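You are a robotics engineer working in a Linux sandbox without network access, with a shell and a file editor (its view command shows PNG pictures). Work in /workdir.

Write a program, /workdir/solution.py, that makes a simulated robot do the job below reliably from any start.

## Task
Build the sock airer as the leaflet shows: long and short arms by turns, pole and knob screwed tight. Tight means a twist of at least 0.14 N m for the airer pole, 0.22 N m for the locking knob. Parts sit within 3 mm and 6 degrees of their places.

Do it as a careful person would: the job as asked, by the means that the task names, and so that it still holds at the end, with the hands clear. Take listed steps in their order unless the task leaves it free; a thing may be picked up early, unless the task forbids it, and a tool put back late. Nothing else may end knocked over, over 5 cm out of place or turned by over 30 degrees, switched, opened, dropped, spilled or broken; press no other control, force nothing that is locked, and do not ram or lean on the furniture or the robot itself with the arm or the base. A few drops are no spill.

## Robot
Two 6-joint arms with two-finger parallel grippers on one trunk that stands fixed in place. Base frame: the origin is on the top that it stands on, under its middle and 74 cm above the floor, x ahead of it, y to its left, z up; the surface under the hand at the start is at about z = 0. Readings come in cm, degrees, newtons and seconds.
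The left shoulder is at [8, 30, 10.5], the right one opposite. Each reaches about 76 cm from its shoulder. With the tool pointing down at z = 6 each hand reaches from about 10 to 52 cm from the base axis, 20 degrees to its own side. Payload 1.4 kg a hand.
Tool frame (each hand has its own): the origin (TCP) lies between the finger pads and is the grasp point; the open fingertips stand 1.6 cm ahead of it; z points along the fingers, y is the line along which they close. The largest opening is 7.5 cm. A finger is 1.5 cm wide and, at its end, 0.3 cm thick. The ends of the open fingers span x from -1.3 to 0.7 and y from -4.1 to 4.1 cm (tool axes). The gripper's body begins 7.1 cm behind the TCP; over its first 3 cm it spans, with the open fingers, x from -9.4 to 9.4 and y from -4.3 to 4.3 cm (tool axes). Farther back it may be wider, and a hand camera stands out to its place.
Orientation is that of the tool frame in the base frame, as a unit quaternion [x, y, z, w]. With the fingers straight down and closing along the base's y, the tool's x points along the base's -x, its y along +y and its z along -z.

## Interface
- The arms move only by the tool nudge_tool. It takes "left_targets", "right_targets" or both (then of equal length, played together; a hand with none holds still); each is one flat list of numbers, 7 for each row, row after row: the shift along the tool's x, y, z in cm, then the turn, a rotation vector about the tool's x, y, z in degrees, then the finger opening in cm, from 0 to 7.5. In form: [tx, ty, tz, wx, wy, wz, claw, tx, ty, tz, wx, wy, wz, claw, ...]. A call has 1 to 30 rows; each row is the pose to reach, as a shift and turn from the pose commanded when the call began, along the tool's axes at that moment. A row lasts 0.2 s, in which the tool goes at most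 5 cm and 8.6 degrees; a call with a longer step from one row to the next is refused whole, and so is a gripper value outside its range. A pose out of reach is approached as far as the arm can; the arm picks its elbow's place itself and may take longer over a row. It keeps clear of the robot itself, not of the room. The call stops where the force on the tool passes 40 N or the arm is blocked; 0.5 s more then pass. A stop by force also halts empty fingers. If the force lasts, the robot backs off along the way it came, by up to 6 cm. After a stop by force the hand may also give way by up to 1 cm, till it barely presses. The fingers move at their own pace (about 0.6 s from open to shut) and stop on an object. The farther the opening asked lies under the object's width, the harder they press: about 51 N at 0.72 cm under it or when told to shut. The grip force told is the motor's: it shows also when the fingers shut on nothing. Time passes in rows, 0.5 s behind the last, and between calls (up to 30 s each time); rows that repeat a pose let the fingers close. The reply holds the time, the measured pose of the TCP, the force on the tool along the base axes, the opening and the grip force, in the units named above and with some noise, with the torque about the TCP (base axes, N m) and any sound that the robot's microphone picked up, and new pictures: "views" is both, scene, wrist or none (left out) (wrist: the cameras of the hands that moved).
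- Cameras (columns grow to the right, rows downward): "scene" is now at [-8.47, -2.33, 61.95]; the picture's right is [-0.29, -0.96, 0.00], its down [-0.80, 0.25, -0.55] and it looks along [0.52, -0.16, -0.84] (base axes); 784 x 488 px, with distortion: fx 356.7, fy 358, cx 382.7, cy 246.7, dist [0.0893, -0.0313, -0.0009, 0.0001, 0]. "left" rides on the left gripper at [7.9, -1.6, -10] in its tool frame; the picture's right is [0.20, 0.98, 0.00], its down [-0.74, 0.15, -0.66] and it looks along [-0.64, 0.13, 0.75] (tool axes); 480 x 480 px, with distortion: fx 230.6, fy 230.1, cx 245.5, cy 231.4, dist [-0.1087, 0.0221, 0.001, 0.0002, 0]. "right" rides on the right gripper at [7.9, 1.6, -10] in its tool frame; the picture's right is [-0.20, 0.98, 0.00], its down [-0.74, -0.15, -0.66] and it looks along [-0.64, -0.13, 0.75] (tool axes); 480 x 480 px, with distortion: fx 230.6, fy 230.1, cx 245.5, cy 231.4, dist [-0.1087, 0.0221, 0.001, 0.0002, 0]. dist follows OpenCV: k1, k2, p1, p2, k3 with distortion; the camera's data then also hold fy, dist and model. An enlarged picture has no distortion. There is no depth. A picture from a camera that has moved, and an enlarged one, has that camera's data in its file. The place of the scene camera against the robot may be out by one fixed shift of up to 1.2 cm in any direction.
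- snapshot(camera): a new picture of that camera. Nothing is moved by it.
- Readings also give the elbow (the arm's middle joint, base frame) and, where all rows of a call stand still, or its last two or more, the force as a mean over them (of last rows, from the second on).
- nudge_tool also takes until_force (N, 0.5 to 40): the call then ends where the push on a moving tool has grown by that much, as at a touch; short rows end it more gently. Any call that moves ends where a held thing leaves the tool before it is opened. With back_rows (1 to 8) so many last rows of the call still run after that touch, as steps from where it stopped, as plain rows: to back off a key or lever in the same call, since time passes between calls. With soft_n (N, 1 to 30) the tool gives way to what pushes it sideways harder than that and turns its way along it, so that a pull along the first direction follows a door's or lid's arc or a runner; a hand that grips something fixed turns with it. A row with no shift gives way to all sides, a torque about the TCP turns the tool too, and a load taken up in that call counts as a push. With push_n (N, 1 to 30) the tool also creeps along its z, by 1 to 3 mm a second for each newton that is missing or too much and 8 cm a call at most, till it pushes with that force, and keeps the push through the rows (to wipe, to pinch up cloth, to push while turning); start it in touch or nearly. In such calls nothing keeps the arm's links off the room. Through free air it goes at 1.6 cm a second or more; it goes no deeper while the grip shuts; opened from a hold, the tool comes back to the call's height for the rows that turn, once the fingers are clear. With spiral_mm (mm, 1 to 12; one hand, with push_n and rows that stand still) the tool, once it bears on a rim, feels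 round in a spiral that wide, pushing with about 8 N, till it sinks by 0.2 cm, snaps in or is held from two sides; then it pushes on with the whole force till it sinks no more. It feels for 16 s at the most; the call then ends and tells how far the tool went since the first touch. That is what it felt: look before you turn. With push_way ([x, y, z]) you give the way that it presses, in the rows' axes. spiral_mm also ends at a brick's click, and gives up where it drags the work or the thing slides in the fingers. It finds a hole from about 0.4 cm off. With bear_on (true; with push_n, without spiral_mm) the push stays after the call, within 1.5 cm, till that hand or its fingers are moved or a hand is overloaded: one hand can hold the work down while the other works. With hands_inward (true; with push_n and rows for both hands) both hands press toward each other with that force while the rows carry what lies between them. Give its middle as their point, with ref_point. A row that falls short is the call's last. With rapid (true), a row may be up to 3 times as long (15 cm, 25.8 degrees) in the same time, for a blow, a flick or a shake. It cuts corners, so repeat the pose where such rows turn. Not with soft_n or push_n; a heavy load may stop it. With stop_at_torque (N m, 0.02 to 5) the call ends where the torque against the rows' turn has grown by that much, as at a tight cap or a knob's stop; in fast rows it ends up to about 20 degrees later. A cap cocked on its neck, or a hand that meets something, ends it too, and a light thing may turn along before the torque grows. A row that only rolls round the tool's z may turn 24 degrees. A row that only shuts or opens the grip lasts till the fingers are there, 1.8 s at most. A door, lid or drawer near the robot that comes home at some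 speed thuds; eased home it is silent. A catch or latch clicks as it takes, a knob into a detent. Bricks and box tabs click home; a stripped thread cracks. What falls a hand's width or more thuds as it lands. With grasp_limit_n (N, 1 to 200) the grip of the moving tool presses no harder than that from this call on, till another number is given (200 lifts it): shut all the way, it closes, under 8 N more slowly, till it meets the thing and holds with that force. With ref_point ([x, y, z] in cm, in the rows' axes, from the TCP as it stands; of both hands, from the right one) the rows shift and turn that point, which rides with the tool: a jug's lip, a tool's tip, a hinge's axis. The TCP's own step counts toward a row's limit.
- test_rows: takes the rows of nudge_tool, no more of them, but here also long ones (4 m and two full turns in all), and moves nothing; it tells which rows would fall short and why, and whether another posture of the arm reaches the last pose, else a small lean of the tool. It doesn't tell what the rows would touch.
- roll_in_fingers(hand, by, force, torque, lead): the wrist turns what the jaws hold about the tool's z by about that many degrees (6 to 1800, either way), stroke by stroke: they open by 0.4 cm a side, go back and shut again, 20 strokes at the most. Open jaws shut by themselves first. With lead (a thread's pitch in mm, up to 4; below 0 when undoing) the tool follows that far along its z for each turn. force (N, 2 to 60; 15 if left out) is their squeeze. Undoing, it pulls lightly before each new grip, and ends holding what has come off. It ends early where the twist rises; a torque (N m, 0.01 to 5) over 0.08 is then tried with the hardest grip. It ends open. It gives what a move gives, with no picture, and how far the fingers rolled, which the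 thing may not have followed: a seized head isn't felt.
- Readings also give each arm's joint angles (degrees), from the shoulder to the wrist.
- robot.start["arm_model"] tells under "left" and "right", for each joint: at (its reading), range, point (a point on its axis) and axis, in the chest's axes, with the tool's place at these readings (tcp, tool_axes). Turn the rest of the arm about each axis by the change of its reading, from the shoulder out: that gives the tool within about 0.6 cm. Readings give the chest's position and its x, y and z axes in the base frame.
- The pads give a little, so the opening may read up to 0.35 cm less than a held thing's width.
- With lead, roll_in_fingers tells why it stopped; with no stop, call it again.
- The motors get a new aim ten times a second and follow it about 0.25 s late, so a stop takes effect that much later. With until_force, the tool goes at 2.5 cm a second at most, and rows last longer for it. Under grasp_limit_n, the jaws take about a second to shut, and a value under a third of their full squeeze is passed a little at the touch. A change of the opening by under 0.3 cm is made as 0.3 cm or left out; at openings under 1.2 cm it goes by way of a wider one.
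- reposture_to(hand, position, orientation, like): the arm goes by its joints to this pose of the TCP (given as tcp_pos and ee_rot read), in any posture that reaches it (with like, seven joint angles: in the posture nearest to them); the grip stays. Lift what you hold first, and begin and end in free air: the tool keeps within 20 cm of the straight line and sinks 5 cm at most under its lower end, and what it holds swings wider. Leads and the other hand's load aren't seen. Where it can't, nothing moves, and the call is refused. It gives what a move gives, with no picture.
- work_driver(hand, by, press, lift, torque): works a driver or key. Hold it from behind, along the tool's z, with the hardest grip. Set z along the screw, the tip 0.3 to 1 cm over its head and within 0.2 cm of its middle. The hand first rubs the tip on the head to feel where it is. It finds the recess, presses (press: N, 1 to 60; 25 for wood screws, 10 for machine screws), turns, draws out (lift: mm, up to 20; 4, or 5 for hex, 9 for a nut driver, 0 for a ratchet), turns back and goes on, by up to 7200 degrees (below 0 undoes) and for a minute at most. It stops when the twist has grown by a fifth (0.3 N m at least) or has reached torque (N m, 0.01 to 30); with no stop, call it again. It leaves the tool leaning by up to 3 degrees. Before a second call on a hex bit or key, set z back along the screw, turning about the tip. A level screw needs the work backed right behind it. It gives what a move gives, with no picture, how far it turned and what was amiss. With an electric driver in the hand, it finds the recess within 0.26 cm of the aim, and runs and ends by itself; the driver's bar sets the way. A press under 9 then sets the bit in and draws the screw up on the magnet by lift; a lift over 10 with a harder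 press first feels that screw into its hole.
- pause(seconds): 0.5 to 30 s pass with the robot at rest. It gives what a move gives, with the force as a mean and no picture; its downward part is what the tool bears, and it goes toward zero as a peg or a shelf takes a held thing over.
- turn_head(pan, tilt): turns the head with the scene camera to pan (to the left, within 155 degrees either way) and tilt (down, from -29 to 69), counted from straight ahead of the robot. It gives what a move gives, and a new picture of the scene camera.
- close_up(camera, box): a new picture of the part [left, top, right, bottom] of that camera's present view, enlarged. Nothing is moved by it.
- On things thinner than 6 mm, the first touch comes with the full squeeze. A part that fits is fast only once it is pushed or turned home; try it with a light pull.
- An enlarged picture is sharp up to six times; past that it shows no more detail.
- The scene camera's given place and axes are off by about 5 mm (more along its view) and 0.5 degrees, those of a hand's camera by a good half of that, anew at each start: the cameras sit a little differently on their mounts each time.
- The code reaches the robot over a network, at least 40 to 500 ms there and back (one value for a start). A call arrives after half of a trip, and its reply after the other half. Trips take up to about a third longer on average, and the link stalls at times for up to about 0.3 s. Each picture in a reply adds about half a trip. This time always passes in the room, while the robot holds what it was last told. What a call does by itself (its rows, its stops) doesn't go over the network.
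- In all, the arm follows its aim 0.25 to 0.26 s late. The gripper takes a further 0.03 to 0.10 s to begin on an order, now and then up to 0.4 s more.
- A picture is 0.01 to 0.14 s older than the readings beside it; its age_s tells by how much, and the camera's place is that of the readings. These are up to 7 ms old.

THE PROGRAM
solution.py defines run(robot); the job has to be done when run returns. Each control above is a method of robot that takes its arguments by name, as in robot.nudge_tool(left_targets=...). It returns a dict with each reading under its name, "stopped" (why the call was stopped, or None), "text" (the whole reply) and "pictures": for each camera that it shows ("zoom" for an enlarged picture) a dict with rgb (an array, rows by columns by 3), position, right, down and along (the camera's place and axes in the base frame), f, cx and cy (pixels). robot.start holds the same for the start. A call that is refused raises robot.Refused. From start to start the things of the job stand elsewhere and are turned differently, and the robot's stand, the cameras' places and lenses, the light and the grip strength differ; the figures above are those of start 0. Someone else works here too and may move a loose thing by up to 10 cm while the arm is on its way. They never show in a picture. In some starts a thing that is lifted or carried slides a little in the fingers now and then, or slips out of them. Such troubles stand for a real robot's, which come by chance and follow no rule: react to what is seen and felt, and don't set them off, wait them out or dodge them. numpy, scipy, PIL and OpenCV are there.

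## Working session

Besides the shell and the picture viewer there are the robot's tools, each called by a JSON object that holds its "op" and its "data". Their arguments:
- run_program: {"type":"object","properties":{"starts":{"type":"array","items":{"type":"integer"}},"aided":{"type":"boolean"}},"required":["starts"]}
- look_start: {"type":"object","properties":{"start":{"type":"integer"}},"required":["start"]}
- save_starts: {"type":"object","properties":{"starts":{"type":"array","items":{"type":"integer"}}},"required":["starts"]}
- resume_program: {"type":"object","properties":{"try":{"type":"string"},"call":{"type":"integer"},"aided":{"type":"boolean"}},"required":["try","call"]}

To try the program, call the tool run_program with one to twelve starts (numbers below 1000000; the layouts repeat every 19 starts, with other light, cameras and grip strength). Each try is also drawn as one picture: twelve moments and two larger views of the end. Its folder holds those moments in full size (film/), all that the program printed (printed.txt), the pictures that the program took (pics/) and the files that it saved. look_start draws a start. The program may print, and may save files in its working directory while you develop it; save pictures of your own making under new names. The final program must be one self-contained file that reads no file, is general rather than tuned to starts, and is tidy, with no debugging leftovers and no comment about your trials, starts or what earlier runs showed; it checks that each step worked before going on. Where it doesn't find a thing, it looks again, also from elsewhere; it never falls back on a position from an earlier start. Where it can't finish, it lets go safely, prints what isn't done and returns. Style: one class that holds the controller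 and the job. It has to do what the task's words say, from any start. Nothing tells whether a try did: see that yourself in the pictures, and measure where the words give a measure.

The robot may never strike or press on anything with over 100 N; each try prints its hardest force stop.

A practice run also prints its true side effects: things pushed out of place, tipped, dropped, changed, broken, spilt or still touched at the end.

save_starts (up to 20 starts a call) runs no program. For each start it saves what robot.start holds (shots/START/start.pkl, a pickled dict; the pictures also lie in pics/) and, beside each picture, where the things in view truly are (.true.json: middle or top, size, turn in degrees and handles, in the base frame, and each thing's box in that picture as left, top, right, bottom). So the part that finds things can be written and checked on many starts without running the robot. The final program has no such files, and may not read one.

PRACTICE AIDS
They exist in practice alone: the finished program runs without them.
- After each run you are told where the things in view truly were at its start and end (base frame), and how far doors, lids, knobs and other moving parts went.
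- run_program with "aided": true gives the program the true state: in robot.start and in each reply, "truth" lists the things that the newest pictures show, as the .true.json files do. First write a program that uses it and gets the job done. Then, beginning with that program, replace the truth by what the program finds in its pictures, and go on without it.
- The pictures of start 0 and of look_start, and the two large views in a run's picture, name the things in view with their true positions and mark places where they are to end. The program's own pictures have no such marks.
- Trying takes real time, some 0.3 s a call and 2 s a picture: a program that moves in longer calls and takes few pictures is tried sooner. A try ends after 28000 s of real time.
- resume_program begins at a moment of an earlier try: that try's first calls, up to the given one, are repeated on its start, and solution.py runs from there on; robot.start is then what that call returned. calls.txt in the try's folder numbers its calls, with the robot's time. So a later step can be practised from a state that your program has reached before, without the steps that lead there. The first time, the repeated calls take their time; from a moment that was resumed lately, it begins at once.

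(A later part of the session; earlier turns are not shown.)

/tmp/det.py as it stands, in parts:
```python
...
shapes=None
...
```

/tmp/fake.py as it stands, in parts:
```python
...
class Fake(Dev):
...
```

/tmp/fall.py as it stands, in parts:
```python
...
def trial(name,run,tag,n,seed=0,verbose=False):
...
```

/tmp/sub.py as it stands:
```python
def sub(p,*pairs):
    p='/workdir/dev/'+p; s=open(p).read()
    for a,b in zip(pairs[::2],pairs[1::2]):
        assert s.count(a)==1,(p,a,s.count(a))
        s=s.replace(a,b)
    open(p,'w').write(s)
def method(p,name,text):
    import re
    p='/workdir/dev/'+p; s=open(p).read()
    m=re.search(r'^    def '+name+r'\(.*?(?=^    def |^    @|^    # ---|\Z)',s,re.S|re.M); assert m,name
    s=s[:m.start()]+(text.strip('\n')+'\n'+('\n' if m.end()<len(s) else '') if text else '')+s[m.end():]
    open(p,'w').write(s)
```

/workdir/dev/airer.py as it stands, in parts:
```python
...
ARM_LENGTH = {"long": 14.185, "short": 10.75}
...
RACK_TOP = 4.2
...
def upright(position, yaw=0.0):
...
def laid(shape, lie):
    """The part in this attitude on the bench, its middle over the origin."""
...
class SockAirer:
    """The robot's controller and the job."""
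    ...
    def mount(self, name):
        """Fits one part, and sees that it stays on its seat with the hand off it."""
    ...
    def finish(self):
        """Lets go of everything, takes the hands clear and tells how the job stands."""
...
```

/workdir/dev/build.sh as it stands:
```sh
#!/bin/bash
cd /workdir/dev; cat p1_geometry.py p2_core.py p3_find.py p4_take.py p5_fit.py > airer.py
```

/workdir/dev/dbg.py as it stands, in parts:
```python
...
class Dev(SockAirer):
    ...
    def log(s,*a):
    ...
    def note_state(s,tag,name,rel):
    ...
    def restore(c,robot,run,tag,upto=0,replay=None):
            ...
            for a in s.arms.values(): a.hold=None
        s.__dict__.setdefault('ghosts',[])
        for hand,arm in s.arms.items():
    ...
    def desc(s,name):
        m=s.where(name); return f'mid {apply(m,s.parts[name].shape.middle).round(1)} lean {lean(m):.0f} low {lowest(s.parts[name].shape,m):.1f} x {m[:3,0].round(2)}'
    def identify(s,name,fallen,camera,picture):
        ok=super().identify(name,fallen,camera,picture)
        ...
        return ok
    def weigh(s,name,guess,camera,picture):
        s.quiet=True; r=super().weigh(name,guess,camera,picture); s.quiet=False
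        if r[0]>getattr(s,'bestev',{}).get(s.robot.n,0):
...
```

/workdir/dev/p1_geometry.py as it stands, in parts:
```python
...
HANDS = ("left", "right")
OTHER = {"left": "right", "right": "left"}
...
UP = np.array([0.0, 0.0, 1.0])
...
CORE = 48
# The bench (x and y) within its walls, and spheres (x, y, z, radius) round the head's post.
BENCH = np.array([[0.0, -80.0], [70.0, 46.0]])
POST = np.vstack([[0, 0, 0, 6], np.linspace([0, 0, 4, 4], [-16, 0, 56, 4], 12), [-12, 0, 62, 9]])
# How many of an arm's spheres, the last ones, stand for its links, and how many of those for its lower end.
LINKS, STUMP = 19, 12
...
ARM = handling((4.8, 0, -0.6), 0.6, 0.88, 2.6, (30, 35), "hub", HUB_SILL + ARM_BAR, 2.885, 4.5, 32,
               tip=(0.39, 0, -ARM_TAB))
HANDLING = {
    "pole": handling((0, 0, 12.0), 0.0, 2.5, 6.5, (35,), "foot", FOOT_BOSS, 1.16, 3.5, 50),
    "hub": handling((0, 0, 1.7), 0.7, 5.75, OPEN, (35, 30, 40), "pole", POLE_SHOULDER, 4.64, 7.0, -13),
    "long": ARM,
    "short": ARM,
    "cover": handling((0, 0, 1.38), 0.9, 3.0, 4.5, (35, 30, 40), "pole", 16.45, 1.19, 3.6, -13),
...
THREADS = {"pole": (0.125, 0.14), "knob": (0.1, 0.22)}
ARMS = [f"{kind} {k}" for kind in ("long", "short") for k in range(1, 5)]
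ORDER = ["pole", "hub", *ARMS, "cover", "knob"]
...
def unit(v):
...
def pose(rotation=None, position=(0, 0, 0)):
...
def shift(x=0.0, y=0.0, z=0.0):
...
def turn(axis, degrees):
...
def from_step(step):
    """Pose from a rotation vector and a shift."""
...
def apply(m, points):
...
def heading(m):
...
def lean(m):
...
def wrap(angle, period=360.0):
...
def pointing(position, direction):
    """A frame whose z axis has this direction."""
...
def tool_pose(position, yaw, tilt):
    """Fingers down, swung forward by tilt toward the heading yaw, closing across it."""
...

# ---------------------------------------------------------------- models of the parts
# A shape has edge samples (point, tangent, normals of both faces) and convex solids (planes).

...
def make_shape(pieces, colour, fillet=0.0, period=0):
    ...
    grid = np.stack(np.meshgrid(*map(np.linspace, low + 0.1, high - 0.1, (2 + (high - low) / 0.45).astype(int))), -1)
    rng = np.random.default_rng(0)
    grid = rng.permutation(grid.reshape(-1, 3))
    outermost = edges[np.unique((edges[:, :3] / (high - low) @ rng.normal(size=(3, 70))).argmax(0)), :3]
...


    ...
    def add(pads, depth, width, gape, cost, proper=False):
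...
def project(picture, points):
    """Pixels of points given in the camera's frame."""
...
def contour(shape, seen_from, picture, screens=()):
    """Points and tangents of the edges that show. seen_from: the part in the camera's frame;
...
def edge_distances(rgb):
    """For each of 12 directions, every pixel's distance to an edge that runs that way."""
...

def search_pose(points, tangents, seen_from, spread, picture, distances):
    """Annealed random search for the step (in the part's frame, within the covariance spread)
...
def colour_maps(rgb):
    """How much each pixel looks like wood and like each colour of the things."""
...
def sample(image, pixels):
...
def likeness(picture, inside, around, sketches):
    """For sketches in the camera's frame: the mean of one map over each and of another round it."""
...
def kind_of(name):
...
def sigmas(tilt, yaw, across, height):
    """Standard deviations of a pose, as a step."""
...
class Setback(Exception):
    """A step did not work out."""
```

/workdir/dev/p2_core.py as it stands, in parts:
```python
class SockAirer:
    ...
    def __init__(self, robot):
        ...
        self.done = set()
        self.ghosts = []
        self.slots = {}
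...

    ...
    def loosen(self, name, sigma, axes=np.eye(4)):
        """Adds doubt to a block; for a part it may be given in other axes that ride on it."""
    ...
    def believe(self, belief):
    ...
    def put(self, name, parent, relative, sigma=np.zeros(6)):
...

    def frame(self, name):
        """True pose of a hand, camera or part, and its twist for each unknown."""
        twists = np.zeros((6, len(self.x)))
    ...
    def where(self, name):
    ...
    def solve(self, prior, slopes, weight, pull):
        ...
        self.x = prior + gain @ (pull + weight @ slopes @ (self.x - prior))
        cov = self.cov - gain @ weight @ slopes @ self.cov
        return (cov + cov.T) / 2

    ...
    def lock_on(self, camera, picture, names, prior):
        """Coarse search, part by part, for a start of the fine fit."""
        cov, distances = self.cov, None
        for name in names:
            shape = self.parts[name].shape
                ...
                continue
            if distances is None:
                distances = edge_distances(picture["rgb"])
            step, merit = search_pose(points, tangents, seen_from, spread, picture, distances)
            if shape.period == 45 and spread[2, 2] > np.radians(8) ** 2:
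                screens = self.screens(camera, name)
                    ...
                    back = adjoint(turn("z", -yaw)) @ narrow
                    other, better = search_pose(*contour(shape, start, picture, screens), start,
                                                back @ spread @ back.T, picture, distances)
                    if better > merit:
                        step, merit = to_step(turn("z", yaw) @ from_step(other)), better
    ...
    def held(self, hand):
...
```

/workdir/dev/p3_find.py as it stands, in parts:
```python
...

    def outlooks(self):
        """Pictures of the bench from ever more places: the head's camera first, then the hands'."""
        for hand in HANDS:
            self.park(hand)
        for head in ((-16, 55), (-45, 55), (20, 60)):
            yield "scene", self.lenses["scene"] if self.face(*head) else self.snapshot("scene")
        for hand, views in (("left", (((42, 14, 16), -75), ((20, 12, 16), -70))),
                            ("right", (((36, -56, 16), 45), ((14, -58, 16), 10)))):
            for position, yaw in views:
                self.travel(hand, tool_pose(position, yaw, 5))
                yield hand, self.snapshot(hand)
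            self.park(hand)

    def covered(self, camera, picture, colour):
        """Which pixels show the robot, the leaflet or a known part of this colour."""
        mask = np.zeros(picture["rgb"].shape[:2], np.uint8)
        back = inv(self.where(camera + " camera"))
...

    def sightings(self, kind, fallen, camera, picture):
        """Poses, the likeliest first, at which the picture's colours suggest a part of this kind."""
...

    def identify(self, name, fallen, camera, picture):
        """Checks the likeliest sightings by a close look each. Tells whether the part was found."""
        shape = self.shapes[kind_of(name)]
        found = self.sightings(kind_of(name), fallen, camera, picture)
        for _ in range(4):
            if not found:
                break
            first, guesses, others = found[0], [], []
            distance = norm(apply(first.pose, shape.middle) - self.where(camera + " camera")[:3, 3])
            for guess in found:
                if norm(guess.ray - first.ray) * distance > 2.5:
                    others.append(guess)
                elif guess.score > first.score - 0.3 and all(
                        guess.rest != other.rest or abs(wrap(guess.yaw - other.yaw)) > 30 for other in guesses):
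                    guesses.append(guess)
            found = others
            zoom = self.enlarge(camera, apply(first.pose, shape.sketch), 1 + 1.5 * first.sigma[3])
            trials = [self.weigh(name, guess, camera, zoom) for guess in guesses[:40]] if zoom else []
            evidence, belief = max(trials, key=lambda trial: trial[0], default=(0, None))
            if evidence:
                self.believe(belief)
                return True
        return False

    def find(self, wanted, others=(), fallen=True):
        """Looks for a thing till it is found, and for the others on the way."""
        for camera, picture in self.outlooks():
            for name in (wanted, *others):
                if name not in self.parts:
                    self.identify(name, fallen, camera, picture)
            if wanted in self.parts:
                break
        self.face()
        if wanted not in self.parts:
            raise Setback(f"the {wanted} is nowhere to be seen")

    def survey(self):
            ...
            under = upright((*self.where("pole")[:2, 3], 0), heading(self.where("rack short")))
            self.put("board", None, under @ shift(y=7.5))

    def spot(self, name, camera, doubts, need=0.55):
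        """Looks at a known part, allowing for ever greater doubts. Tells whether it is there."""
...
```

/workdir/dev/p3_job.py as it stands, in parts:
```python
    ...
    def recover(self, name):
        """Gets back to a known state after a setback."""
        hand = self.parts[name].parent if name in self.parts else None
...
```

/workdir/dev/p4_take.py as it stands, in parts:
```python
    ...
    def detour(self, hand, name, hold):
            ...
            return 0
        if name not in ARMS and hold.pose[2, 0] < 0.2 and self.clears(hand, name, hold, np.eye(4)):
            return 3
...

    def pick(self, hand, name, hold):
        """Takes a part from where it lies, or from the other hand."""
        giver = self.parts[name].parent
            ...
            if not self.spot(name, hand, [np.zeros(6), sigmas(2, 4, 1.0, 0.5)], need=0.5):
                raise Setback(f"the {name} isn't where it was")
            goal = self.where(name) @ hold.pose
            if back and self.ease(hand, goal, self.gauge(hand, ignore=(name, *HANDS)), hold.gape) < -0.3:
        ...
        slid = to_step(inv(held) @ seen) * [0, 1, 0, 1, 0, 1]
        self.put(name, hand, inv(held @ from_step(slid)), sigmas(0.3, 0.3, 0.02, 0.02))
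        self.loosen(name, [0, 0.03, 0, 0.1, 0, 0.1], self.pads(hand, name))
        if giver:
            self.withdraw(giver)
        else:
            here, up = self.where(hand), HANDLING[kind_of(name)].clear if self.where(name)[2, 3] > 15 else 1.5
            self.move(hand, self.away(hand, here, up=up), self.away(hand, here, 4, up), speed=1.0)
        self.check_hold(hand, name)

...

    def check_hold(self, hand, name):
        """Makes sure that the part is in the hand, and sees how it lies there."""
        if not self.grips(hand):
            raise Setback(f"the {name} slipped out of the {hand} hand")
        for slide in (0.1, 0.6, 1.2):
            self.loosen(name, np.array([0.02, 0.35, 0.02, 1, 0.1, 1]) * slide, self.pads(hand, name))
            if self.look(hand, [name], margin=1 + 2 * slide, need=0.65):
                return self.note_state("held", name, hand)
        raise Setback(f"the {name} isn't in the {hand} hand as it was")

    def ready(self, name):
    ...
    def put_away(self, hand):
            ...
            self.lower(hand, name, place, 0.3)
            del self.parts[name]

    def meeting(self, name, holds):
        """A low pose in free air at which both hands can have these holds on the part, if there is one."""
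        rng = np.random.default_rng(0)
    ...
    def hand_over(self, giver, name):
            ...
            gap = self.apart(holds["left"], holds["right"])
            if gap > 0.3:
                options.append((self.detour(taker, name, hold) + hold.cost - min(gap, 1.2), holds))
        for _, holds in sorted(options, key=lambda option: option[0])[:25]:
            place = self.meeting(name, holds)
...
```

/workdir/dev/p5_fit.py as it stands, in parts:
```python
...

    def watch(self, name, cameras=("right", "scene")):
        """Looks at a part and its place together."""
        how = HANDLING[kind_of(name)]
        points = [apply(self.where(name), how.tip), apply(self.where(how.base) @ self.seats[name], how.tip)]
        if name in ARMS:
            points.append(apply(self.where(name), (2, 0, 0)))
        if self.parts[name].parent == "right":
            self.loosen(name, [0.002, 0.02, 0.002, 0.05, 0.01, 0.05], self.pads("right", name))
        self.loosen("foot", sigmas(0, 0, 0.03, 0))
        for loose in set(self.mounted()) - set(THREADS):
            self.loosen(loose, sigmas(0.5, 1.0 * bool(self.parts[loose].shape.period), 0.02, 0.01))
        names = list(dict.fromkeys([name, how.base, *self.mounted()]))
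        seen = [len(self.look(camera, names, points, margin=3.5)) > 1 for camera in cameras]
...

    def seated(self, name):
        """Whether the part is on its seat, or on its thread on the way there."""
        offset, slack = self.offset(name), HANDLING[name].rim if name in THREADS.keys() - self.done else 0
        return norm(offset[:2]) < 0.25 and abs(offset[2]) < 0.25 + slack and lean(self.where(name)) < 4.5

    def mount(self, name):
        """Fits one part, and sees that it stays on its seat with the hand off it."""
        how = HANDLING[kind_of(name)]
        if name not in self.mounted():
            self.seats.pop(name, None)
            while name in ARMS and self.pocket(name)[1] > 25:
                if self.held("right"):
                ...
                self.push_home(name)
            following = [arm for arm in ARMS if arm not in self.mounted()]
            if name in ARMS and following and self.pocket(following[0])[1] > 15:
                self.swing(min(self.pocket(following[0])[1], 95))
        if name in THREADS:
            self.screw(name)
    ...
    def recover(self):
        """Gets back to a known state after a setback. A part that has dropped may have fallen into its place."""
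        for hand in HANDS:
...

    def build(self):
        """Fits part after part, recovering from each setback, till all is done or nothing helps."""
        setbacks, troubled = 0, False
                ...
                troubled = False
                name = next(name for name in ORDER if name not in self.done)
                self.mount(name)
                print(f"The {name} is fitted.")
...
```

```bash
mkdir -p /workdir/dev/bak && cd /workdir/dev && cp p[1-5]_{geometry,core,find,take,fit}.py bak/ 2>/dev/null; cat > /tmp/e1.py <<'EOF'
import sys; sys.path.insert(0,'/tmp')
from sub import *
sub('p1_geometry.py',
'''BENCH = np.array([[0.0, -80.0], [70.0, 46.0]])''','''BENCH = np.array([[-12.0, -92.0], [70.0, 46.0]])''',
'''# How many of an arm's spheres,''','''# Where the hands go to look for something: position and heading.
OUTLOOKS = [("right", (36, -52, 14), 35), ("left", (42, 14, 13), -60),
            ("right", (14, -58, 14), -20), ("left", (22, 10, 13), -50)]
# How many of an arm's spheres,''')
method('p3_find.py','outlooks','''
    def outlooks(self):
        """Pictures of the bench from ever more places: the head's camera first, then the hands'."""
        for hand in HANDS:
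            self.park(hand)
        for head in ((-16, 55), (-55, 55), (20, 60)):
            yield "scene", self.lenses["scene"] if self.face(*head) else self.snapshot("scene")
        self.face(-45, 58)
        for hand, position, yaw in OUTLOOKS:
            with suppress(Setback):
                self.park(OTHER[hand])
                self.travel(hand, tool_pose(position, yaw, 5))
            yield hand, self.snapshot(hand)
            if hand == "right":
                yield "scene", self.snapshot("scene")
''')
method('p3_find.py','sightings','''
    def sightings(self, kind, fallen, camera, picture, own, around):
        """Poses, the likeliest first, at which two maps of the picture's colours suggest a part of this kind."""
        shape, near = self.shapes[kind], cv2.dilate(own, np.ones((5, 5)))
        back = inv(self.where(camera + " camera"))
        pitch = 1.0 if kind in ("foot", "leaflet") else 0.4
        grid = np.stack(np.meshgrid(*map(np.arange, *BENCH, (pitch, pitch)), [0.0]), -1).reshape(-1, 3)
        found = []
        for number, (rest, yaws, sigma) in enumerate(self.rests(kind, fallen)):
            middle = apply(rest, shape.sketch[:CORE]).mean(0)
            places = grid if middle[2] < 18 else grid[norm(grid - self.where("foot")[:3, 3], axis=1) < 11]
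            places = places[sample(near, project(picture, apply(back, places + UP * middle[2]))) > 0.6]
            for yaw in yaws if len(places) else ():
                lie = turn("z", yaw) @ shift(*-middle[:2]) @ rest
                core = apply(back, places[:, None] + apply(lie, shape.sketch[:8]))
                likely = places[np.argsort(-sample(own, project(picture, core)).sum(1))[:1500]]
                scores = likeness(picture, own, around, apply(back, likely[:, None] + apply(lie, shape.sketch)))
                for _ in range(4):
                    best = scores.argmax()
                    found.append(SimpleNamespace(
                        score=scores[best], rest=number, yaw=yaw, sigma=sigma, pose=shift(*likely[best]) @ lie,
                        ray=unit(apply(back, likely[best] + UP * middle[2]))))
                    scores[norm(likely - likely[best], axis=1) < 3] = -1
        return sorted((guess for guess in found if guess.score > 0.2), key=lambda guess: -guess.score)

    def tint(self, name, camera, picture, colours):
        """The mean of a map of the picture over a part."""
        core = apply(self.relation(name, camera + " camera")[0], self.parts[name].shape.sketch[:CORE])
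        return sample(colours, project(picture, core)).mean()
''')
EOF
cat /tmp/fake.py; cat /tmp/fall.py; ls /tmp/*.py
```

```text
"""kinematic dry run: no pictures, looks always succeed"""
import sys,time; sys.path.insert(0,'/workdir/dev')
from dbg import *
class Fake(Dev):
    verbose=False
    def look(s,camera,names,*a,**k): return dict.fromkeys(names,1.0)
    def log(s,*a):
        if s.verbose and a[0].startswith('--'): print(*a)
    def note_state(s,*a): pass
    def checkpoint(s,*a): pass
    def play(s,hand,postures,grip=None,**o):
        arm=s.arms[hand]; prev=s.forward(hand,arm.angles)[0]
        for a in postures:
            m=s.forward(hand,a)[0]; st=to_step(inv(prev)@m); prev=m
            if norm(st[3:])>5 or np.degrees(norm(st[:3]))>8.6: print('ROW TOO LONG',norm(st[3:]),np.degrees(norm(st[:3])))
            s.minroom=min(getattr(s,'minroom',99),(a-arm.limits[:,0]).min(),(arm.limits[:,1]-a).min())
            if s.held(hand): s.top=max(getattr(s,'top',0),m[2,3]); s.carry=getattr(s,'carry',0)+1
        arm.angles=np.array(postures[-1]); arm.read=prev; s.rows=getattr(s,'rows',0)+len(postures)
        return 'stop_at_torque' in o and s.offset(s.cur)[2]<0.03
    def twist(s): return 0.1 if s.offset(s.cur)[2]>0.02 else 0.7
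    def set_grip(s,hand,opening,force=None):
        s.arms[hand].grip=opening; s.now[hand+'_opening']=opening or s.arms[hand].hold.width; s.now[hand+'_grip_force']=0 if opening else 40; return s.now[hand+'_opening']
    def mount(s,name):
        s.cur=name; t=time.time(); s.minroom=99; s.rows=s.top=s.carry=0; SockAirer.mount(s,name); print(f'{name}: {time.time()-t:.1f}s rows {s.rows}/{s.carry} room {s.minroom:.0f} top {s.top:.0f}',end=' | ')
    def recover(s): raise SystemExit(s.why)
    def build(s):
        for n in ORDER: s.mount(n)
if __name__=='__main__':
    import airer; airer.print=lambda *a:None
    for r in ('020_start0','020_start5','020_start13'):
        s=Fake.restore(None,r,'pole'); s.verbose=False; s.build(); print()
import sys; sys.path.insert(0,'/tmp')
from fake import *
import airer,copy as cp,collections; airer.print=lambda *a:None
def trial(name,run,tag,n,seed=0,verbose=False):
    rng=np.random.default_rng(seed); s0=Fake.restore(None,run,tag); s0.put('board',None,upright((48,-48,0)))
    for h in HANDS: s0.park(h)
    kind=kind_of(name); shape=s0.shapes[kind]; src=s0.where(name)[:2,3]; foot=s0.where('foot')[:2,3]
    things=cKDTree(np.vstack([apply(s0.where(k),p.shape.cloud) for k,p in s0.parts.items() if k!=name]))
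    res=collections.Counter(); t0=time.time()
    for i in range(n):
        while True:
            t=rng.uniform(); at=src+t*(foot-src)+rng.normal(size=2)*6; r=rng.integers(len(tumbles(kind)))
            if kind in ARM_LENGTH and rng.uniform()<.8: r=rng.integers(2)
            P=upright((*at,0),rng.uniform(0,360))@laid(shape,tumbles(kind)[r])
            if things.query(apply(P,shape.cloud))[0].min()>0.5: break
        s=cp.copy(s0); s.believe(s0.belief()); s.arms={h:cp.copy(a) for h,a in s0.arms.items()}; s.now=dict(s0.now); s.put(name,None,P); s.verbose=verbose; s.cur=name
        seq=[]; pick=s.pick; s.pick=lambda h,nm,ho:(seq.append(h[0].upper() if s.parts[nm].parent else h[0]),pick(h,nm,ho))
        s.find=lambda *a: (_ for _ in ()).throw(Setback('put away'))
        try: s.fetch(name); res[''.join(seq)]+=1
        except Setback as e: res['FAIL']+=1; print('   fail',name,'rest',r,'rel',(at-foot).round(0),'x',P[:2,0].round(1),'z',P[:2,2].round(1),''.join(seq),e)
    print(name,dict(res),f'{(time.time()-t0)/n:.1f}s each',flush=True)
if __name__=='__main__':
    for a in sys.argv[1:]:
        name=a.replace('_',' '); trial(name,'020_start0',name,16)
/tmp/a.py
/tmp/calls.py
/tmp/det.py
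/tmp/e1.py
/tmp/fake.py
/tmp/fall.py
/tmp/fitting.py
/tmp/guard.py
/tmp/guard2.py
/tmp/offs.py
/tmp/prof.py
/tmp/short.py
/tmp/slides.py
/tmp/sub.py
/tmp/sv.py
```

```bash
cd /workdir/dev && cat >> /tmp/e1.py <<'EOF'
method('p3_find.py','weigh','''
    def ends(self, name):
        return apply(self.where(name), np.outer([0, 2], self.parts[name].shape.middle))

    def weigh(self, name, guess, camera, zoom, picture, own):
        """Fits a guess to an enlarged picture. Gives the evidence for it and the belief that would follow."""
        before, evidence = self.belief(), 0.0
        self.put(name, None, guess.pose)
        middle, propped = apply(guess.pose, self.parts[name].shape.middle), guess.sigma[5] > 1
        axes = pointing(middle, middle - self.where(camera + " camera")[:3, 3] if propped else UP)
        self.loosen(name, guess.sigma, inv(guess.pose) @ axes)
        self.loosen(name, sigmas(0, 13 * (self.parts[name].shape.period == 45), 0, 0))
        share = self.fit(camera, zoom, [name], need=0.55).get(name, 0)
        if share and all(norm(self.ends(name) - ends, axis=1).max() > 1.2 for ends in self.refuted):
            evidence = ((share - 0.4) * len(self.edges_of(name, camera, zoom)[0]) * (0.88 if propped else 1)
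                        * np.clip(4 * self.tint(name, camera, picture, own) - 1.4, 0, 1))
        after = self.belief()
        self.believe(before)
        return evidence, after
''')
method('p3_find.py','identify','''
    def identify(self, name, fallen, camera, picture):
        """Checks the likeliest sightings by a close look each. Tells whether the part was found."""
        shape, maps = self.shapes[kind_of(name)], colour_maps(picture["rgb"])
        own = maps[shape.colour] * ~self.covered(camera, picture, shape.colour)
        around = 0.3 * (maps["wood"] - 1) - 0.7 * maps[shape.colour]
        found = self.sightings(kind_of(name), fallen, camera, picture, own, around)
        for _ in range(4):
            if not found:
                break
            first, guesses, others = found[0], [], []
            distance = norm(apply(first.pose, shape.middle) - self.where(camera + " camera")[:3, 3])
            for guess in found:
                if norm(guess.ray - first.ray) * distance > 2.5:
                    others.append(guess)
                elif guess.score > first.score - 0.3 and all(
                        guess.rest != other.rest or abs(wrap(guess.yaw - other.yaw)) > 30 for other in guesses):
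                    guesses.append(guess)
            found = others
            zoom = self.enlarge(camera, apply(first.pose, shape.sketch), 1 + 1.5 * first.sigma[3])
            trials = [self.weigh(name, guess, camera, zoom, picture, own) for guess in guesses[:24] if zoom]
            evidence, belief = max(trials, key=lambda trial: trial[0], default=(0, None))
            if evidence:
                self.believe(belief)
                return True
        return False

    def take_stock(self, camera):
        """Looks once, from where the camera is, for all parts that are missing."""
        picture = self.snapshot(camera)
        for name in ORDER:
            if name not in self.parts:
                self.identify(name, True, camera, picture)
''')
sub('p3_find.py','''        if wanted not in self.parts:
            raise Setback(f"the {wanted} is nowhere''','''        if wanted not in self.parts:
            self.refuted.clear()
            raise Setback(f"the {wanted} is nowhere''',
'''            self.put("board", None, under @ shift(y=7.5))
''','''            self.put("board", None, under @ shift(y=7.5))
        self.take_stock("scene")
''')
method('p3_find.py','spot','''
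    def spot(self, name, camera, doubts, axes=None, need=0.55):
        """Looks at a known part, allowing for ever greater doubts till it matches well. Tells whether it is there."""
        axes = pointing(self.parts[name].shape.middle, self.where(name)[2, :3]) if axes is None else axes
        best, belief = 0, self.belief()
        for sigma in doubts:
            before = self.belief()
            self.loosen(name, sigma, axes)
            shares = self.look(camera, [name], margin=1.5 + 1.5 * sigma[3], need=max(need, best + 0.06))
            if shares:
                best, belief = shares[name], self.belief()
            self.believe(before)
            if best > 0.8:
                break
        self.believe(belief)
        return best > 0
''')
sub('p2_core.py','self.ghosts = []','self.refuted = []',
'''        cov, distances = self.cov, None
''','''        cov = self.cov
''',
'''            if distances is None:
                distances = edge_distances(picture["rgb"])
            step, merit = search_pose(points, tangents, seen_from, spread, picture, distances)
''','''            step, merit = search_pose(points, tangents, seen_from, spread, picture)
''',
'''                    other, better = search_pose(*contour(shape, start, picture, screens), start,
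                                                back @ spread @ back.T, picture, distances)
''','''                    edges = contour(shape, start, picture, screens)
                    other, better = search_pose(*edges, start, back @ spread @ back.T, picture)
''',
'''    def frame(self, name):
''','''    def forget(self, name):
        """Drops what is known of a part, and of those on it."""
        del self.parts[name]
        self.done.discard(name)
        for other in [other for other, part in self.parts.items() if part.parent == name]:
            self.forget(other)

    def frame(self, name):
''')
sub('p1_geometry.py','''def search_pose(points, tangents, seen_from, spread, picture, distances):''','''def search_pose(points, tangents, seen_from, spread, picture):''',
'''    rng = np.random.default_rng(0)
    chosen =''','''    if "distances" not in picture:
        picture["distances"] = edge_distances(picture["rgb"])
    distances, rng = picture["distances"], np.random.default_rng(0)
    chosen =''')
sub('p4_take.py',
'''        if name not in ARMS and hold.pose[2, 0] < 0.2 and self.clears(hand, name, hold, np.eye(4)):''',
'''        if name not in ARMS and max(hold.pose[2, [0, 2]]) < 0.2 and self.clears(hand, name, hold, np.eye(4)):''',
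'''                raise Setback(f"the {name} isn't where it was")
            goal''','''                if giver:
                    raise Setback(f"the {name} isn't in the {giver} hand as it was")
                return self.relocate(hand, name)
            goal''',
'''    def pick(self, hand, name, hold):
''','''    def relocate(self, hand, name):
        """Looks for a part that the hand's camera doesn't show where it was seen before."""
        print(f"The {name} isn't where it was seen.")
        self.refuted.append(self.ends(name))
        self.forget(name)
        self.take_stock(hand)
        self.take_stock("scene")

    def pick(self, hand, name, hold):
''',
'''        self.put(name, hand, inv(held @ from_step(slid)), sigmas(0.3, 0.3, 0.02, 0.02))
''','''        self.put(name, hand, inv(held @ from_step(slid)), sigmas(0.3, 0.3, 0.02, 0.02))
        self.seats.pop(name, None)
        self.refuted.clear()
''',
'''            del self.parts[name]
''','''            self.forget(name)
''',
'''            if gap > 0.3:
                options.append((self.detour(taker, name, hold) + hold.cost - min(gap, 1.2), holds))
''','''            if gap > 0.3 and self.detour(taker, name, hold) <= 5:
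                options.append((self.detour(taker, name, hold) + hold.cost - min(gap, 1.2), holds))
''')
method('p4_take.py','check_hold','''
    def check_hold(self, hand, name):
        """Makes sure that the part is in the hand, and sees how it lies there."""
        if not self.grips(hand):
            raise Setback(f"the {name} slipped out of the {hand} hand")
        slides = np.outer([0.1, 0.6, 1.5], [0.02, 0.35, 0.02, 1, 0.1, 1])
        if not self.spot(name, hand, slides, self.pads(hand, name), need=0.5):
            raise Setback(f"the {name} isn't in the {hand} hand as it was")
        self.note_state("held", name, hand)
''')
sub('p5_fit.py',
'''    def watch(self, name, cameras=("right", "scene")):
''','''    def settle(self):
        """Allows for the play of the parts that lie loose on the airer. An arm sags a little in its pocket."""
        for name in self.mounted():
            if name in ARMS and name in self.done:
                self.put(name, "hub", self.seats[name] @ SAG, sigmas(1.2, 1.2, 0.04, 0.04))
            elif name not in THREADS:
                self.loosen(name, sigmas(0.5, 1.0, 0.02, 0.01))

    def watch(self, name, cameras=("right", "scene")):
''',
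'''        for loose in set(self.mounted()) - set(THREADS):
            self.loosen(loose, sigmas(0.5, 1.0 * bool(self.parts[loose].shape.period), 0.02, 0.01))
''','''        self.settle()
''',
'''            self.seats.pop(name, None)
''','',
'''            following = [arm for arm in ARMS if arm not in self.mounted()]
            if name in ARMS and following and self.pocket(following[0])[1] > 15:
                self.swing(min(self.pocket(following[0])[1], 95))
''','''            if name in ARMS:
                following = [arm for arm in ARMS if arm not in self.mounted()]
                ahead = self.pocket(following[0])[1] if following else ARM.aside
                if ahead > 15:
                    self.swing(min(ahead, 95))
''',
'''                del self.parts[name]
                if name in self.seats:
                    self.put(name, HANDLING[kind_of(name)].base, self.seats[name] @ shift(z=0.5 * (name in THREADS)))
''','''                self.forget(name)
''',
'''"""Gets back to a known state after a setback. A part that has dropped may have fallen into its place."""''',
'''"""Gets back to a known state after a setback."""''',
'''                name = next(name for name in ORDER if name not in self.done)
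''','''                name = self.next_part()
''',
'''    def build(self):
''','''    def next_part(self):
        """The leaflet's next part. Of like arms, one that was begun comes first, then the nearest to the airer."""
        def distance(name):
            if name not in self.parts or self.parts[name].parent or name in self.seats:
                return 0
            return norm((self.where(name) - self.where("foot"))[:2, 3])

        left = [name for name in ORDER if name not in self.done]
        return min((name for name in left if kind_of(name) == kind_of(left[0])), key=distance)

    def build(self):
''')
method('p5_fit.py','seated','''
    def seated(self, name):
        """Whether the part is on its seat, or on its thread on the way there."""
        how = HANDLING[kind_of(name)]
        miss = (inv(self.seats[name]) @ self.relation(name, how.base)[0])[:3, 3]
        slack = how.rim if name in THREADS.keys() - self.done else 0
        return norm(miss[:2]) < 0.3 and abs(miss[2]) < 0.25 + slack and lean(self.where(name)) < 6
''')
method('p5_fit.py','review','''
    def verify(self, name, picture):
        """Looks whether a part is where it was. One that was let go near its seat may have fallen into it."""
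        base, shape = HANDLING[kind_of(name)].base, self.shapes[kind_of(name)]
        if name not in self.parts and name in self.seats and base in ("foot", *self.done):
            self.put(name, base, self.seats[name] @ shift(z=0.5 * (name in THREADS)), sigmas(0.5, 1, 0, 0.3))
        if name not in self.parts:
            return
        mounted, spin = name in self.mounted(), 13 if shape.period == 45 else 1
        doubts = [sigmas(1, spin, 0.2, 0.1), sigmas(5, spin + 2, 0.4, 0.8)][:1 + mounted]
        if not self.spot(name, "scene", doubts, need=0.62):
            self.forget(name)
        elif mounted and self.tint(name, "scene", picture, colour_maps(picture["rgb"])[shape.colour]) < 0.55:
            self.forget(name)
        elif mounted and not self.seated(name):
            self.put(name, None, self.where(name), sigmas(2, 2, 0.3, 0.3))
            self.done.discard(name)
        elif mounted and name not in THREADS:
            self.done.add(name)

    def review(self):
        """Looks the bench and the airer over, but for the parts that are held or pinned down by others."""
        for hand in HANDS:
            self.park(hand)
        self.face()
        if not self.spot("foot", "scene", [sigmas(0, 0, 0.2, 0), sigmas(0, 0, 5, 0)]):
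            raise Setback("the foot isn't where it was")
        fixed = {self.held(hand) for hand in HANDS} | (self.done & set(THREADS))
        if self.done & set(ARMS):
            self.settle()
            self.read_hub()
            fixed |= {"hub", *ARMS} if "cover" in self.done else {"hub"}
        picture = self.snapshot("scene")
        for name in ORDER:
            if name not in fixed:
                self.verify(name, picture)
        self.take_stock("scene")
''')
sub('p1_geometry.py','''# ---------------------------------------------------------------- models of the parts
''','''# How an arm lies in its pocket while nothing holds it down.
SAG = shift(0.06, 0, 0.07) @ turn("y", 2)


# ---------------------------------------------------------------- models of the parts
''')
sub('dbg.py',"s.__dict__.setdefault('ghosts',[])","s.__dict__.setdefault('refuted',[])",
'''    def weigh(s,name,guess,camera,picture):
        s.quiet=True; r=super().weigh(name,guess,camera,picture); s.quiet=False''','''    def weigh(s,name,guess,camera,picture,*a):
        s.quiet=True; r=super().weigh(name,guess,camera,picture,*a); s.quiet=False''',
'''    def recover(s):
''','''    def tint(s,name,*a):
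        t=super().tint(name,*a)
        if not getattr(s,'quiet',0): s.log(f'   tint {name} {t:.2f}')
        return t
    def recover(s):
''')
EOF
python /tmp/e1.py && ./build.sh && python -c "import airer" && cat /tmp/sv.py /tmp/det.py | head -80
```

```text
import sys; sys.path.insert(0,'/workdir/dev')
from dbg import *
import sys,pickle,json,glob,time; sys.path.insert(0,'/workdir/dev')
from dbg import *
shapes=None
for k in range(12):
    st=pickle.load(open(f'/workdir/shots/{k}/start.pkl','rb'))
    T=json.load(open(glob.glob(f'/workdir/shots/{k}/pics/*scene.true.json')[0]))['things']
    class R: start=st
    t0=time.time(); import rec; L=rec.load(f'012_start{k}'); s=SockAirer(R); t1=time.time(); r=rec.fill(L[3]); s.take_readings(r); pic=s.lenses['scene']=r['pictures']['scene']; out=[]
    im=pic['rgb'][:,:,::-1].copy()
    for kind,rests,n in [('leaflet',[(shift(),range(-30,31,4))],1),('foot',[(shift(),[0])],1),('pole',[(shift(z=.5),[0])],1),('hub',[(shift(),[0])],1),('cover',[(shift(),[0])],1),('long',[(shift(z=4.2),range(0,360,6))],4),('short',[(shift(z=4.2),range(0,360,6))],4),('knob',[(shift(z=.5),[0])],1)]:
        for j in range(n):
            f=s.sightings(kind,rests,'scene',pic)
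            if not f: out.append(f'{kind}:none'); continue
            sc,m=f[0]; c=apply(m,s.shapes[kind].middle)
            tr=[t['centre'] for t in T if (kind in t['name'] and not(kind=='hub' and 'cover' in t['name']))]
            e=min([norm(c[:2]-np.array(t[:2])) for t in tr]+[99])
            nxt=[g[0] for g in f if norm(apply(g[1],s.shapes[kind].middle)-c)>3][:1]
            out.append(f'{kind[:3]}:{sc:.2f}/{(nxt+[0])[0]:.2f} e{e:.1f}'+(f' y{heading(m):.0f}' if len(rests[0][1])>1 else ''))
            s.put(f'{kind} {j}',None,m,sigmas(0,0,1,0))
            for a in project(pic,apply(inv(camera_pose(pic))@m,s.shapes[kind].sketch)): cv2.circle(im,(int(a[0]),int(a[1])),1,(0,0,255),-1)
    mp=colour_maps(pic['rgb']); cv2.imwrite(f'pics/det{k}.png',np.hstack([im,np.uint8(255*np.dstack([mp['blue']+mp['white'],mp['white']+.4*mp['dark'],mp['white']+.4*s.covered('scene',pic)]).clip(0,1))]))
    print(k,f'{t1-t0:.1f}s {time.time()-t1:.1f}s',' | '.join(out))
```

```bash
cd /workdir; ls shots; python - <<'EOF'
import json,glob
d=json.load(open('shots/13/pics/000_scene.true.json'))
for t in d['things']: print({k:v for k,v in t.items() if k not in('box','handles')})
import sys; sys.path.insert(0,'/workdir/dev')
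from dbg import *
s=Dev.restore(None,'020_start13','pole')
for n in s.parts: print(n,s.desc(n),heading(s.where(n)).round(0))
EOF
```

```text
0
1
10
11
12
13
14
15
16
17
18
2
3
4
5
6
7
8
9
{'name': 'airer hub', 'centre': [23.0, 27.2, 1.6], 'size': [5.7, 5.7, 3.2], 'yaw': 173.0, 'tilt': 0, 'foot_top_z': [0.0, 3.2]}
{'name': 'long airer arm', 'centre': [29.4, 17.6, 3.0], 'size': [14.2, 0.9, 3.8], 'yaw': 0.0, 'tilt': 0, 'foot_top_z': [1.1, 4.9]}
{'name': 'long airer arm', 'centre': [29.4, 13.2, 3.0], 'size': [14.2, 0.9, 3.8], 'yaw': 0.0, 'tilt': 0, 'foot_top_z': [1.1, 4.9]}
{'name': 'long airer arm', 'centre': [29.4, 8.8, 3.0], 'size': [14.2, 0.9, 3.8], 'yaw': 0.0, 'tilt': 0, 'foot_top_z': [1.1, 4.9]}
{'name': 'long airer arm', 'centre': [29.4, 4.4, 3.0], 'size': [14.2, 0.9, 3.8], 'yaw': 0.0, 'tilt': 0, 'foot_top_z': [1.1, 4.9]}
{'name': 'short airer arm', 'centre': [27.6, -40.4, 3.0], 'size': [10.8, 0.9, 3.8], 'yaw': 0.0, 'tilt': 0, 'foot_top_z': [1.1, 4.9]}
{'name': 'short airer arm', 'centre': [27.6, -44.8, 3.0], 'size': [10.8, 0.9, 3.8], 'yaw': 0.0, 'tilt': 0, 'foot_top_z': [1.1, 4.9]}
{'name': 'short airer arm', 'centre': [27.6, -49.2, 3.0], 'size': [10.8, 0.9, 3.8], 'yaw': 0.0, 'tilt': 0, 'foot_top_z': [1.1, 4.9]}
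{'name': 'short airer arm', 'centre': [27.6, -53.6, 3.0], 'size': [10.8, 0.9, 3.8], 'yaw': 0.0, 'tilt': 0, 'foot_top_z': [1.1, 4.9]}
{'name': 'hub cover', 'centre': [41.8, -3.2, 0.7], 'size': [5.8, 5.5, 1.3], 'yaw': -14.0, 'tilt': 0, 'foot_top_z': [0.0, 1.3]}
{'name': 'airer pole', 'centre': [47.5, -55.5, 10.4], 'size': [2.5, 2.5, 18.8], 'yaw': -90.0, 'tilt': 0, 'foot_top_z': [1.0, 19.9]}
{'name': 'locking knob', 'centre': [34.0, -43.5, 1.5], 'size': [3.4, 3.4, 3.1], 'yaw': 55.0, 'tilt': 68, 'foot_top_z': [-1.2, 4.2]}
{'name': 'airer foot', 'centre': [33.0, -18.0, 2.3], 'size': [17.0, 17.0, 4.6], 'yaw': -90.0, 'tilt': 0, 'foot_top_z': [0.0, 4.6]}
foot mid [ 33.9 -17.8   2.3] lean 0 low -0.0 x [ 1. -0.  0.] -0.0
leaflet mid [ 63.5 -10.3  13.1] lean 1 low -0.3 x [1. 0. 0.] 0.0
pole mid [ 48.7 -55.2  10.4] lean 0 low 1.0 x [ 1. -0. -0.] -0.0
hub mid [23.6 27.3  1.6] lean 0 low 0.0 x [ 0.99 -0.11 -0.  ] -6.0
cover mid [42.6 -3.   0.6] lean 0 low -0.0 x [ 1. -0.  0.] -0.0
long 1 mid [30.  17.7  3. ] lean 0 low 1.1 x [1.   0.01 0.  ] 0.0
long 2 mid [30.  13.3  3. ] lean 0 low 1.1 x [1.   0.01 0.  ] 0.0
long 3 mid [30.1  4.5  3. ] lean 0 low 1.1 x [1.   0.01 0.  ] 0.0
long 4 mid [30.   8.9  3. ] lean 0 low 1.1 x [1.   0.01 0.  ] 0.0
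short 1 mid [ 28.7 -49.1   3. ] lean 0 low 1.1 x [ 1.    0.01 -0.  ] 0.0
short 2 mid [ 28.7 -53.5   3. ] lean 0 low 1.1 x [ 1.  0. -0.] 0.0
short 3 mid [ 28.6 -40.3   3. ] lean 0 low 1.1 x [ 1.    0.01 -0.  ] 0.0
short 4 mid [ 28.7 -44.7   3. ] lean 0 low 1.1 x [ 1.    0.01 -0.  ] 0.0
rack long mid [28.5 11.1  1.6] lean 0 low -0.0 x [1. 0. 0.] 0.0
rack short mid [ 28.9 -46.9   1.6] lean 0 low -0.0 x [1. 0. 0.] 0.0
```

```bash
cd /workdir; cat > /tmp/fake19.py <<'EOF'
import sys; sys.path.insert(0,'/tmp')
from fake import *
import airer,json,glob; airer.print=lambda *a:None
def world(k):
    runs={0:'020_start0',**{(n%19):f'021_start{n}' for n in range(100,112)}}
    if k in runs and k!=13:
        s=Fake.restore(None,runs[k],'pole')
        if all(n in s.parts for n in ORDER): return s
    s=Fake.restore(None,runs.get(k,'020_start0'),'pole')
    T=json.load(open(glob.glob(f'/workdir/shots/{k}/pics/*scene.true.json')[0]))['things']; cnt={'long':0,'short':0}
    for t in T:
        nm=t['name']; c=t['centre']
        if 'arm' in nm:
            kind=nm.split()[0]; cnt[kind]+=1; s.put(f'{kind} {cnt[kind]}',None,shift(c[0]-ARM_LENGTH[kind]/2,c[1],RACK_TOP))
        elif 'leaf' not in nm:
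            kind='cover' if 'cover' in nm else nm.split()[-1]
            s.put(kind,None,upright((c[0],c[1],t['foot_top_z'][0]),t['yaw']*(kind=='hub')) if t['tilt']<5 else shift(c[0],c[1],0)@laid(s.shapes[kind],turn('y',69)))
    for kind in ARM_LENGTH:
        middle=np.mean([s.where(n) for n in ARMS if kind in n],0); s.put('rack '+kind,None,upright((*middle[:2,3],0)))
    s.put('board',None,upright((*s.where('pole')[:2,3],0))@shift(y=7.5))
    return s
def go(s):
    while len(s.done)<len(ORDER):
        n=s.next_part(); seq=[]; pick=Fake.pick.__get__(s); s.pick=lambda h,nm,ho:(seq.append(h[0].upper() if s.parts[nm].parent else h[0]),pick(h,nm,ho))
        t=time.time(); s.cur=n; s.minroom=99; s.rows=s.top=s.carry=0
        try: SockAirer.mount(s,n)
        except Setback as e: print('FAIL',n,e,seq); return
        print(f'{n[0]+n[-1]}:{"".join(seq)} {s.carry}r {time.time()-t:.0f}s',end=' | ',flush=True)
    s.finish(); print()
if __name__=='__main__':
    for k in map(int,sys.argv[1:]):
        print(k,end=' ')
        go(world(k))
EOF
(python /tmp/fake19.py 0 1 2 3 4 5 6 7 8 9 > /tmp/f1.txt 2>&1 &  python /tmp/fake19.py 10 11 12 13 14 15 16 17 18 > /tmp/f2.txt 2>&1; wait); cat /tmp/f1.txt /tmp/f2.txt
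```

```text
0 pe:r 35r 4s | hb:lr 62r 7s | l4:r 34r 3s | l3:r 34r 3s | l2:r 36r 3s | l1:r 37r 3s | s2:r 40r 3s | s1:r 40r 2s | s3:r 40r 3s | s4:r 41r 3s | cr:lr 56r 5s | kb:r 30r 2s | 
1 pe:r 35r 5s | hb:lr 68r 8s | l4:r 33r 3s | l3:r 34r 3s | l2:r 36r 3s | l1:r 37r 3s | s1:r 39r 2s | s2:r 40r 3s | s3:r 41r 3s | s4:r 41r 3s | cr:r 37r 3s | kb:r 29r 3s | 
2 pe:r 35r 4s | hb:r 41r 2s | l4:r 33r 3s | l3:r 34r 3s | l2:r 36r 3s | l1:r 37r 3s | s1:r 39r 2s | s2:r 40r 3s | s3:r 41r 3s | s4:r 41r 3s | cr:lr 65r 6s | kb:r 31r 3s | 
3 pe:r 35r 3s | hb:r 42r 2s | l4:r 33r 3s | l3:r 34r 3s | l2:r 36r 3s | l1:r 37r 3s | s1:r 39r 2s | s2:r 40r 3s | s3:r 41r 3s | s4:r 41r 3s | cr:r 35r 2s | kb:r 31r 2s | 
4 pe:r 35r 3s | hb:r 40r 1s | l4:r 33r 3s | l3:r 34r 3s | l2:r 36r 3s | l1:r 37r 3s | s1:r 39r 2s | s2:r 40r 3s | s3:r 41r 3s | s4:r 41r 3s | cr:r 39r 2s | kb:r 30r 2s | 
5 pe:r 36r 5s | hb:r 44r 2s | l4:r 34r 3s | l3:r 35r 4s | l2:r 35r 4s | l1:r 37r 3s | s1:r 39r 2s | s3:r 40r 2s | s2:r 40r 3s | s4:r 42r 3s | cr:r 36r 2s | kb:r 31r 2s | 
6 pe:r 35r 3s | hb:lr 63r 6s | l4:r 33r 3s | l3:r 34r 3s | l1:r 36r 3s | l2:r 36r 3s | s1:r 39r 2s | s2:r 40r 2s | s4:r 41r 2s | s3:r 41r 3s | cr:r 35r 1s | kb:r 31r 3s | 
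7 pe:r 35r 3s | hb:r 38r 2s | l3:r 33r 3s | l1:r 34r 3s | l4:r 36r 3s | l2:r 36r 3s | s1:r 39r 2s | s4:r 40r 2s | s2:r 41r 2s | s3:r 42r 3s | cr:r 36r 1s | kb:r 31r 2s | 
8 pe:r 34r 0s | hb:r 37r 2s | l3:r 34r 3s | l4:r 35r 3s | l2:r 36r 4s | l1:r 37r 3s | s1:r 38r 2s | s2:r 38r 2s | s4:r 39r 2s | s3:r 40r 3s | cr:r 37r 2s | kb:r 32r 3s | 
9 pe:r 34r 0s | hb:r 45r 3s | l4:r 34r 3s | l3:r 35r 3s | l2:r 36r 4s | l1:r 37r 7s | s2:r 38r 2s | s1:r 38r 2s | s4:r 39r 2s | s3:r 40r 3s | cr:r 37r 2s | kb:r 32r 2s | 
10 pe:r 35r 3s | hb:r 43r 3s | l4:r 33r 3s | l2:r 34r 4s | l1:r 36r 3s | l3:r 36r 4s | s3:r 39r 2s | s1:r 40r 2s | s2:r 40r 3s | s4:r 42r 3s | cr:r 33r 2s | kb:r 31r 2s | 
11 pe:r 35r 2s | hb:lr 63r 7s | l3:r 33r 3s | l1:r 34r 4s | l4:r 36r 3s | l2:r 37r 4s | s1:r 39r 2s | s2:r 40r 3s | s3:r 40r 3s | s4:r 41r 3s | cr:r 36r 2s | kb:r 30r 3s | 
12 pe:Lr 78r 10s | hb:r 42r 3s | l4:r 33r 3s | l1:r 34r 3s | l2:r 35r 4s | l3:r 37r 3s | s1:r 39r 2s | s4:rLR 96r 5s | s2:r 39r 2s | s3:r 41r 3s | cr:r 38r 2s | kb:r 30r 3s | 
13 pe:r 35r 3s | hb:r 46r 3s | l4:r 33r 3s | l3:r 34r 3s | l2:r 36r 3s | l1:r 37r 3s | s1:r 39r 2s | s2:r 40r 3s | s3:r 41r 3s | s4:r 41r 3s | cr:lr 62r 8s | kb:rr 60r 4s | 
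14 pe:r 35r 3s | hb:r 39r 2s | l4:r 33r 3s | l2:r 34r 3s | l3:r 35r 3s | l1:r 37r 3s | s1:r 39r 2s | s2:r 40r 2s | s3:r 41r 3s | s4:r 41r 3s | cr:lr 66r 5s | kb:r 30r 2s | 
15 pe:r 36r 4s | hb:r 45r 4s | l4:r 33r 3s | l1:r 35r 4s | l2:r 36r 4s | l3:r 37r 4s | s1:r 39r 2s | s4:r 39r 3s | s3:r 40r 3s | s2:r 41r 3s | cr:r 36r 2s | kb:r 29r 2s | 
16 pe:r 34r 1s | hb:r 45r 4s | l4:lR 56r 9s | l3:r 35r 3s | l2:r 36r 4s | l1:r 37r 3s | s1:r 38r 2s | s2:r 38r 2s | s3:r 39r 2s | s4:r 41r 2s | cr:r 35r 2s | kb:rr 52r 4s | 
17 pe:r 34r 0s | hb:r 41r 2s | l4:r 34r 3s | l3:r 35r 3s | l2:r 36r 3s | l1:r 37r 3s | s1:r 38r 2s | s2:r 38r 2s | s3:r 39r 3s | s4:r 40r 3s | cr:r 36r 2s | kb:r 32r 2s | 
18 pe:r 35r 4s | hb:lr 63r 6s | l4:r 33r 3s | l3:r 34r 3s | l2:r 36r 3s | l1:r 37r 3s | s1:r 39r 2s | s2:r 40r 3s | s3:r 41r 3s | s4:r 41r 3s | cr:r 36r 1s | kb:rLR 65r 13s | 
```

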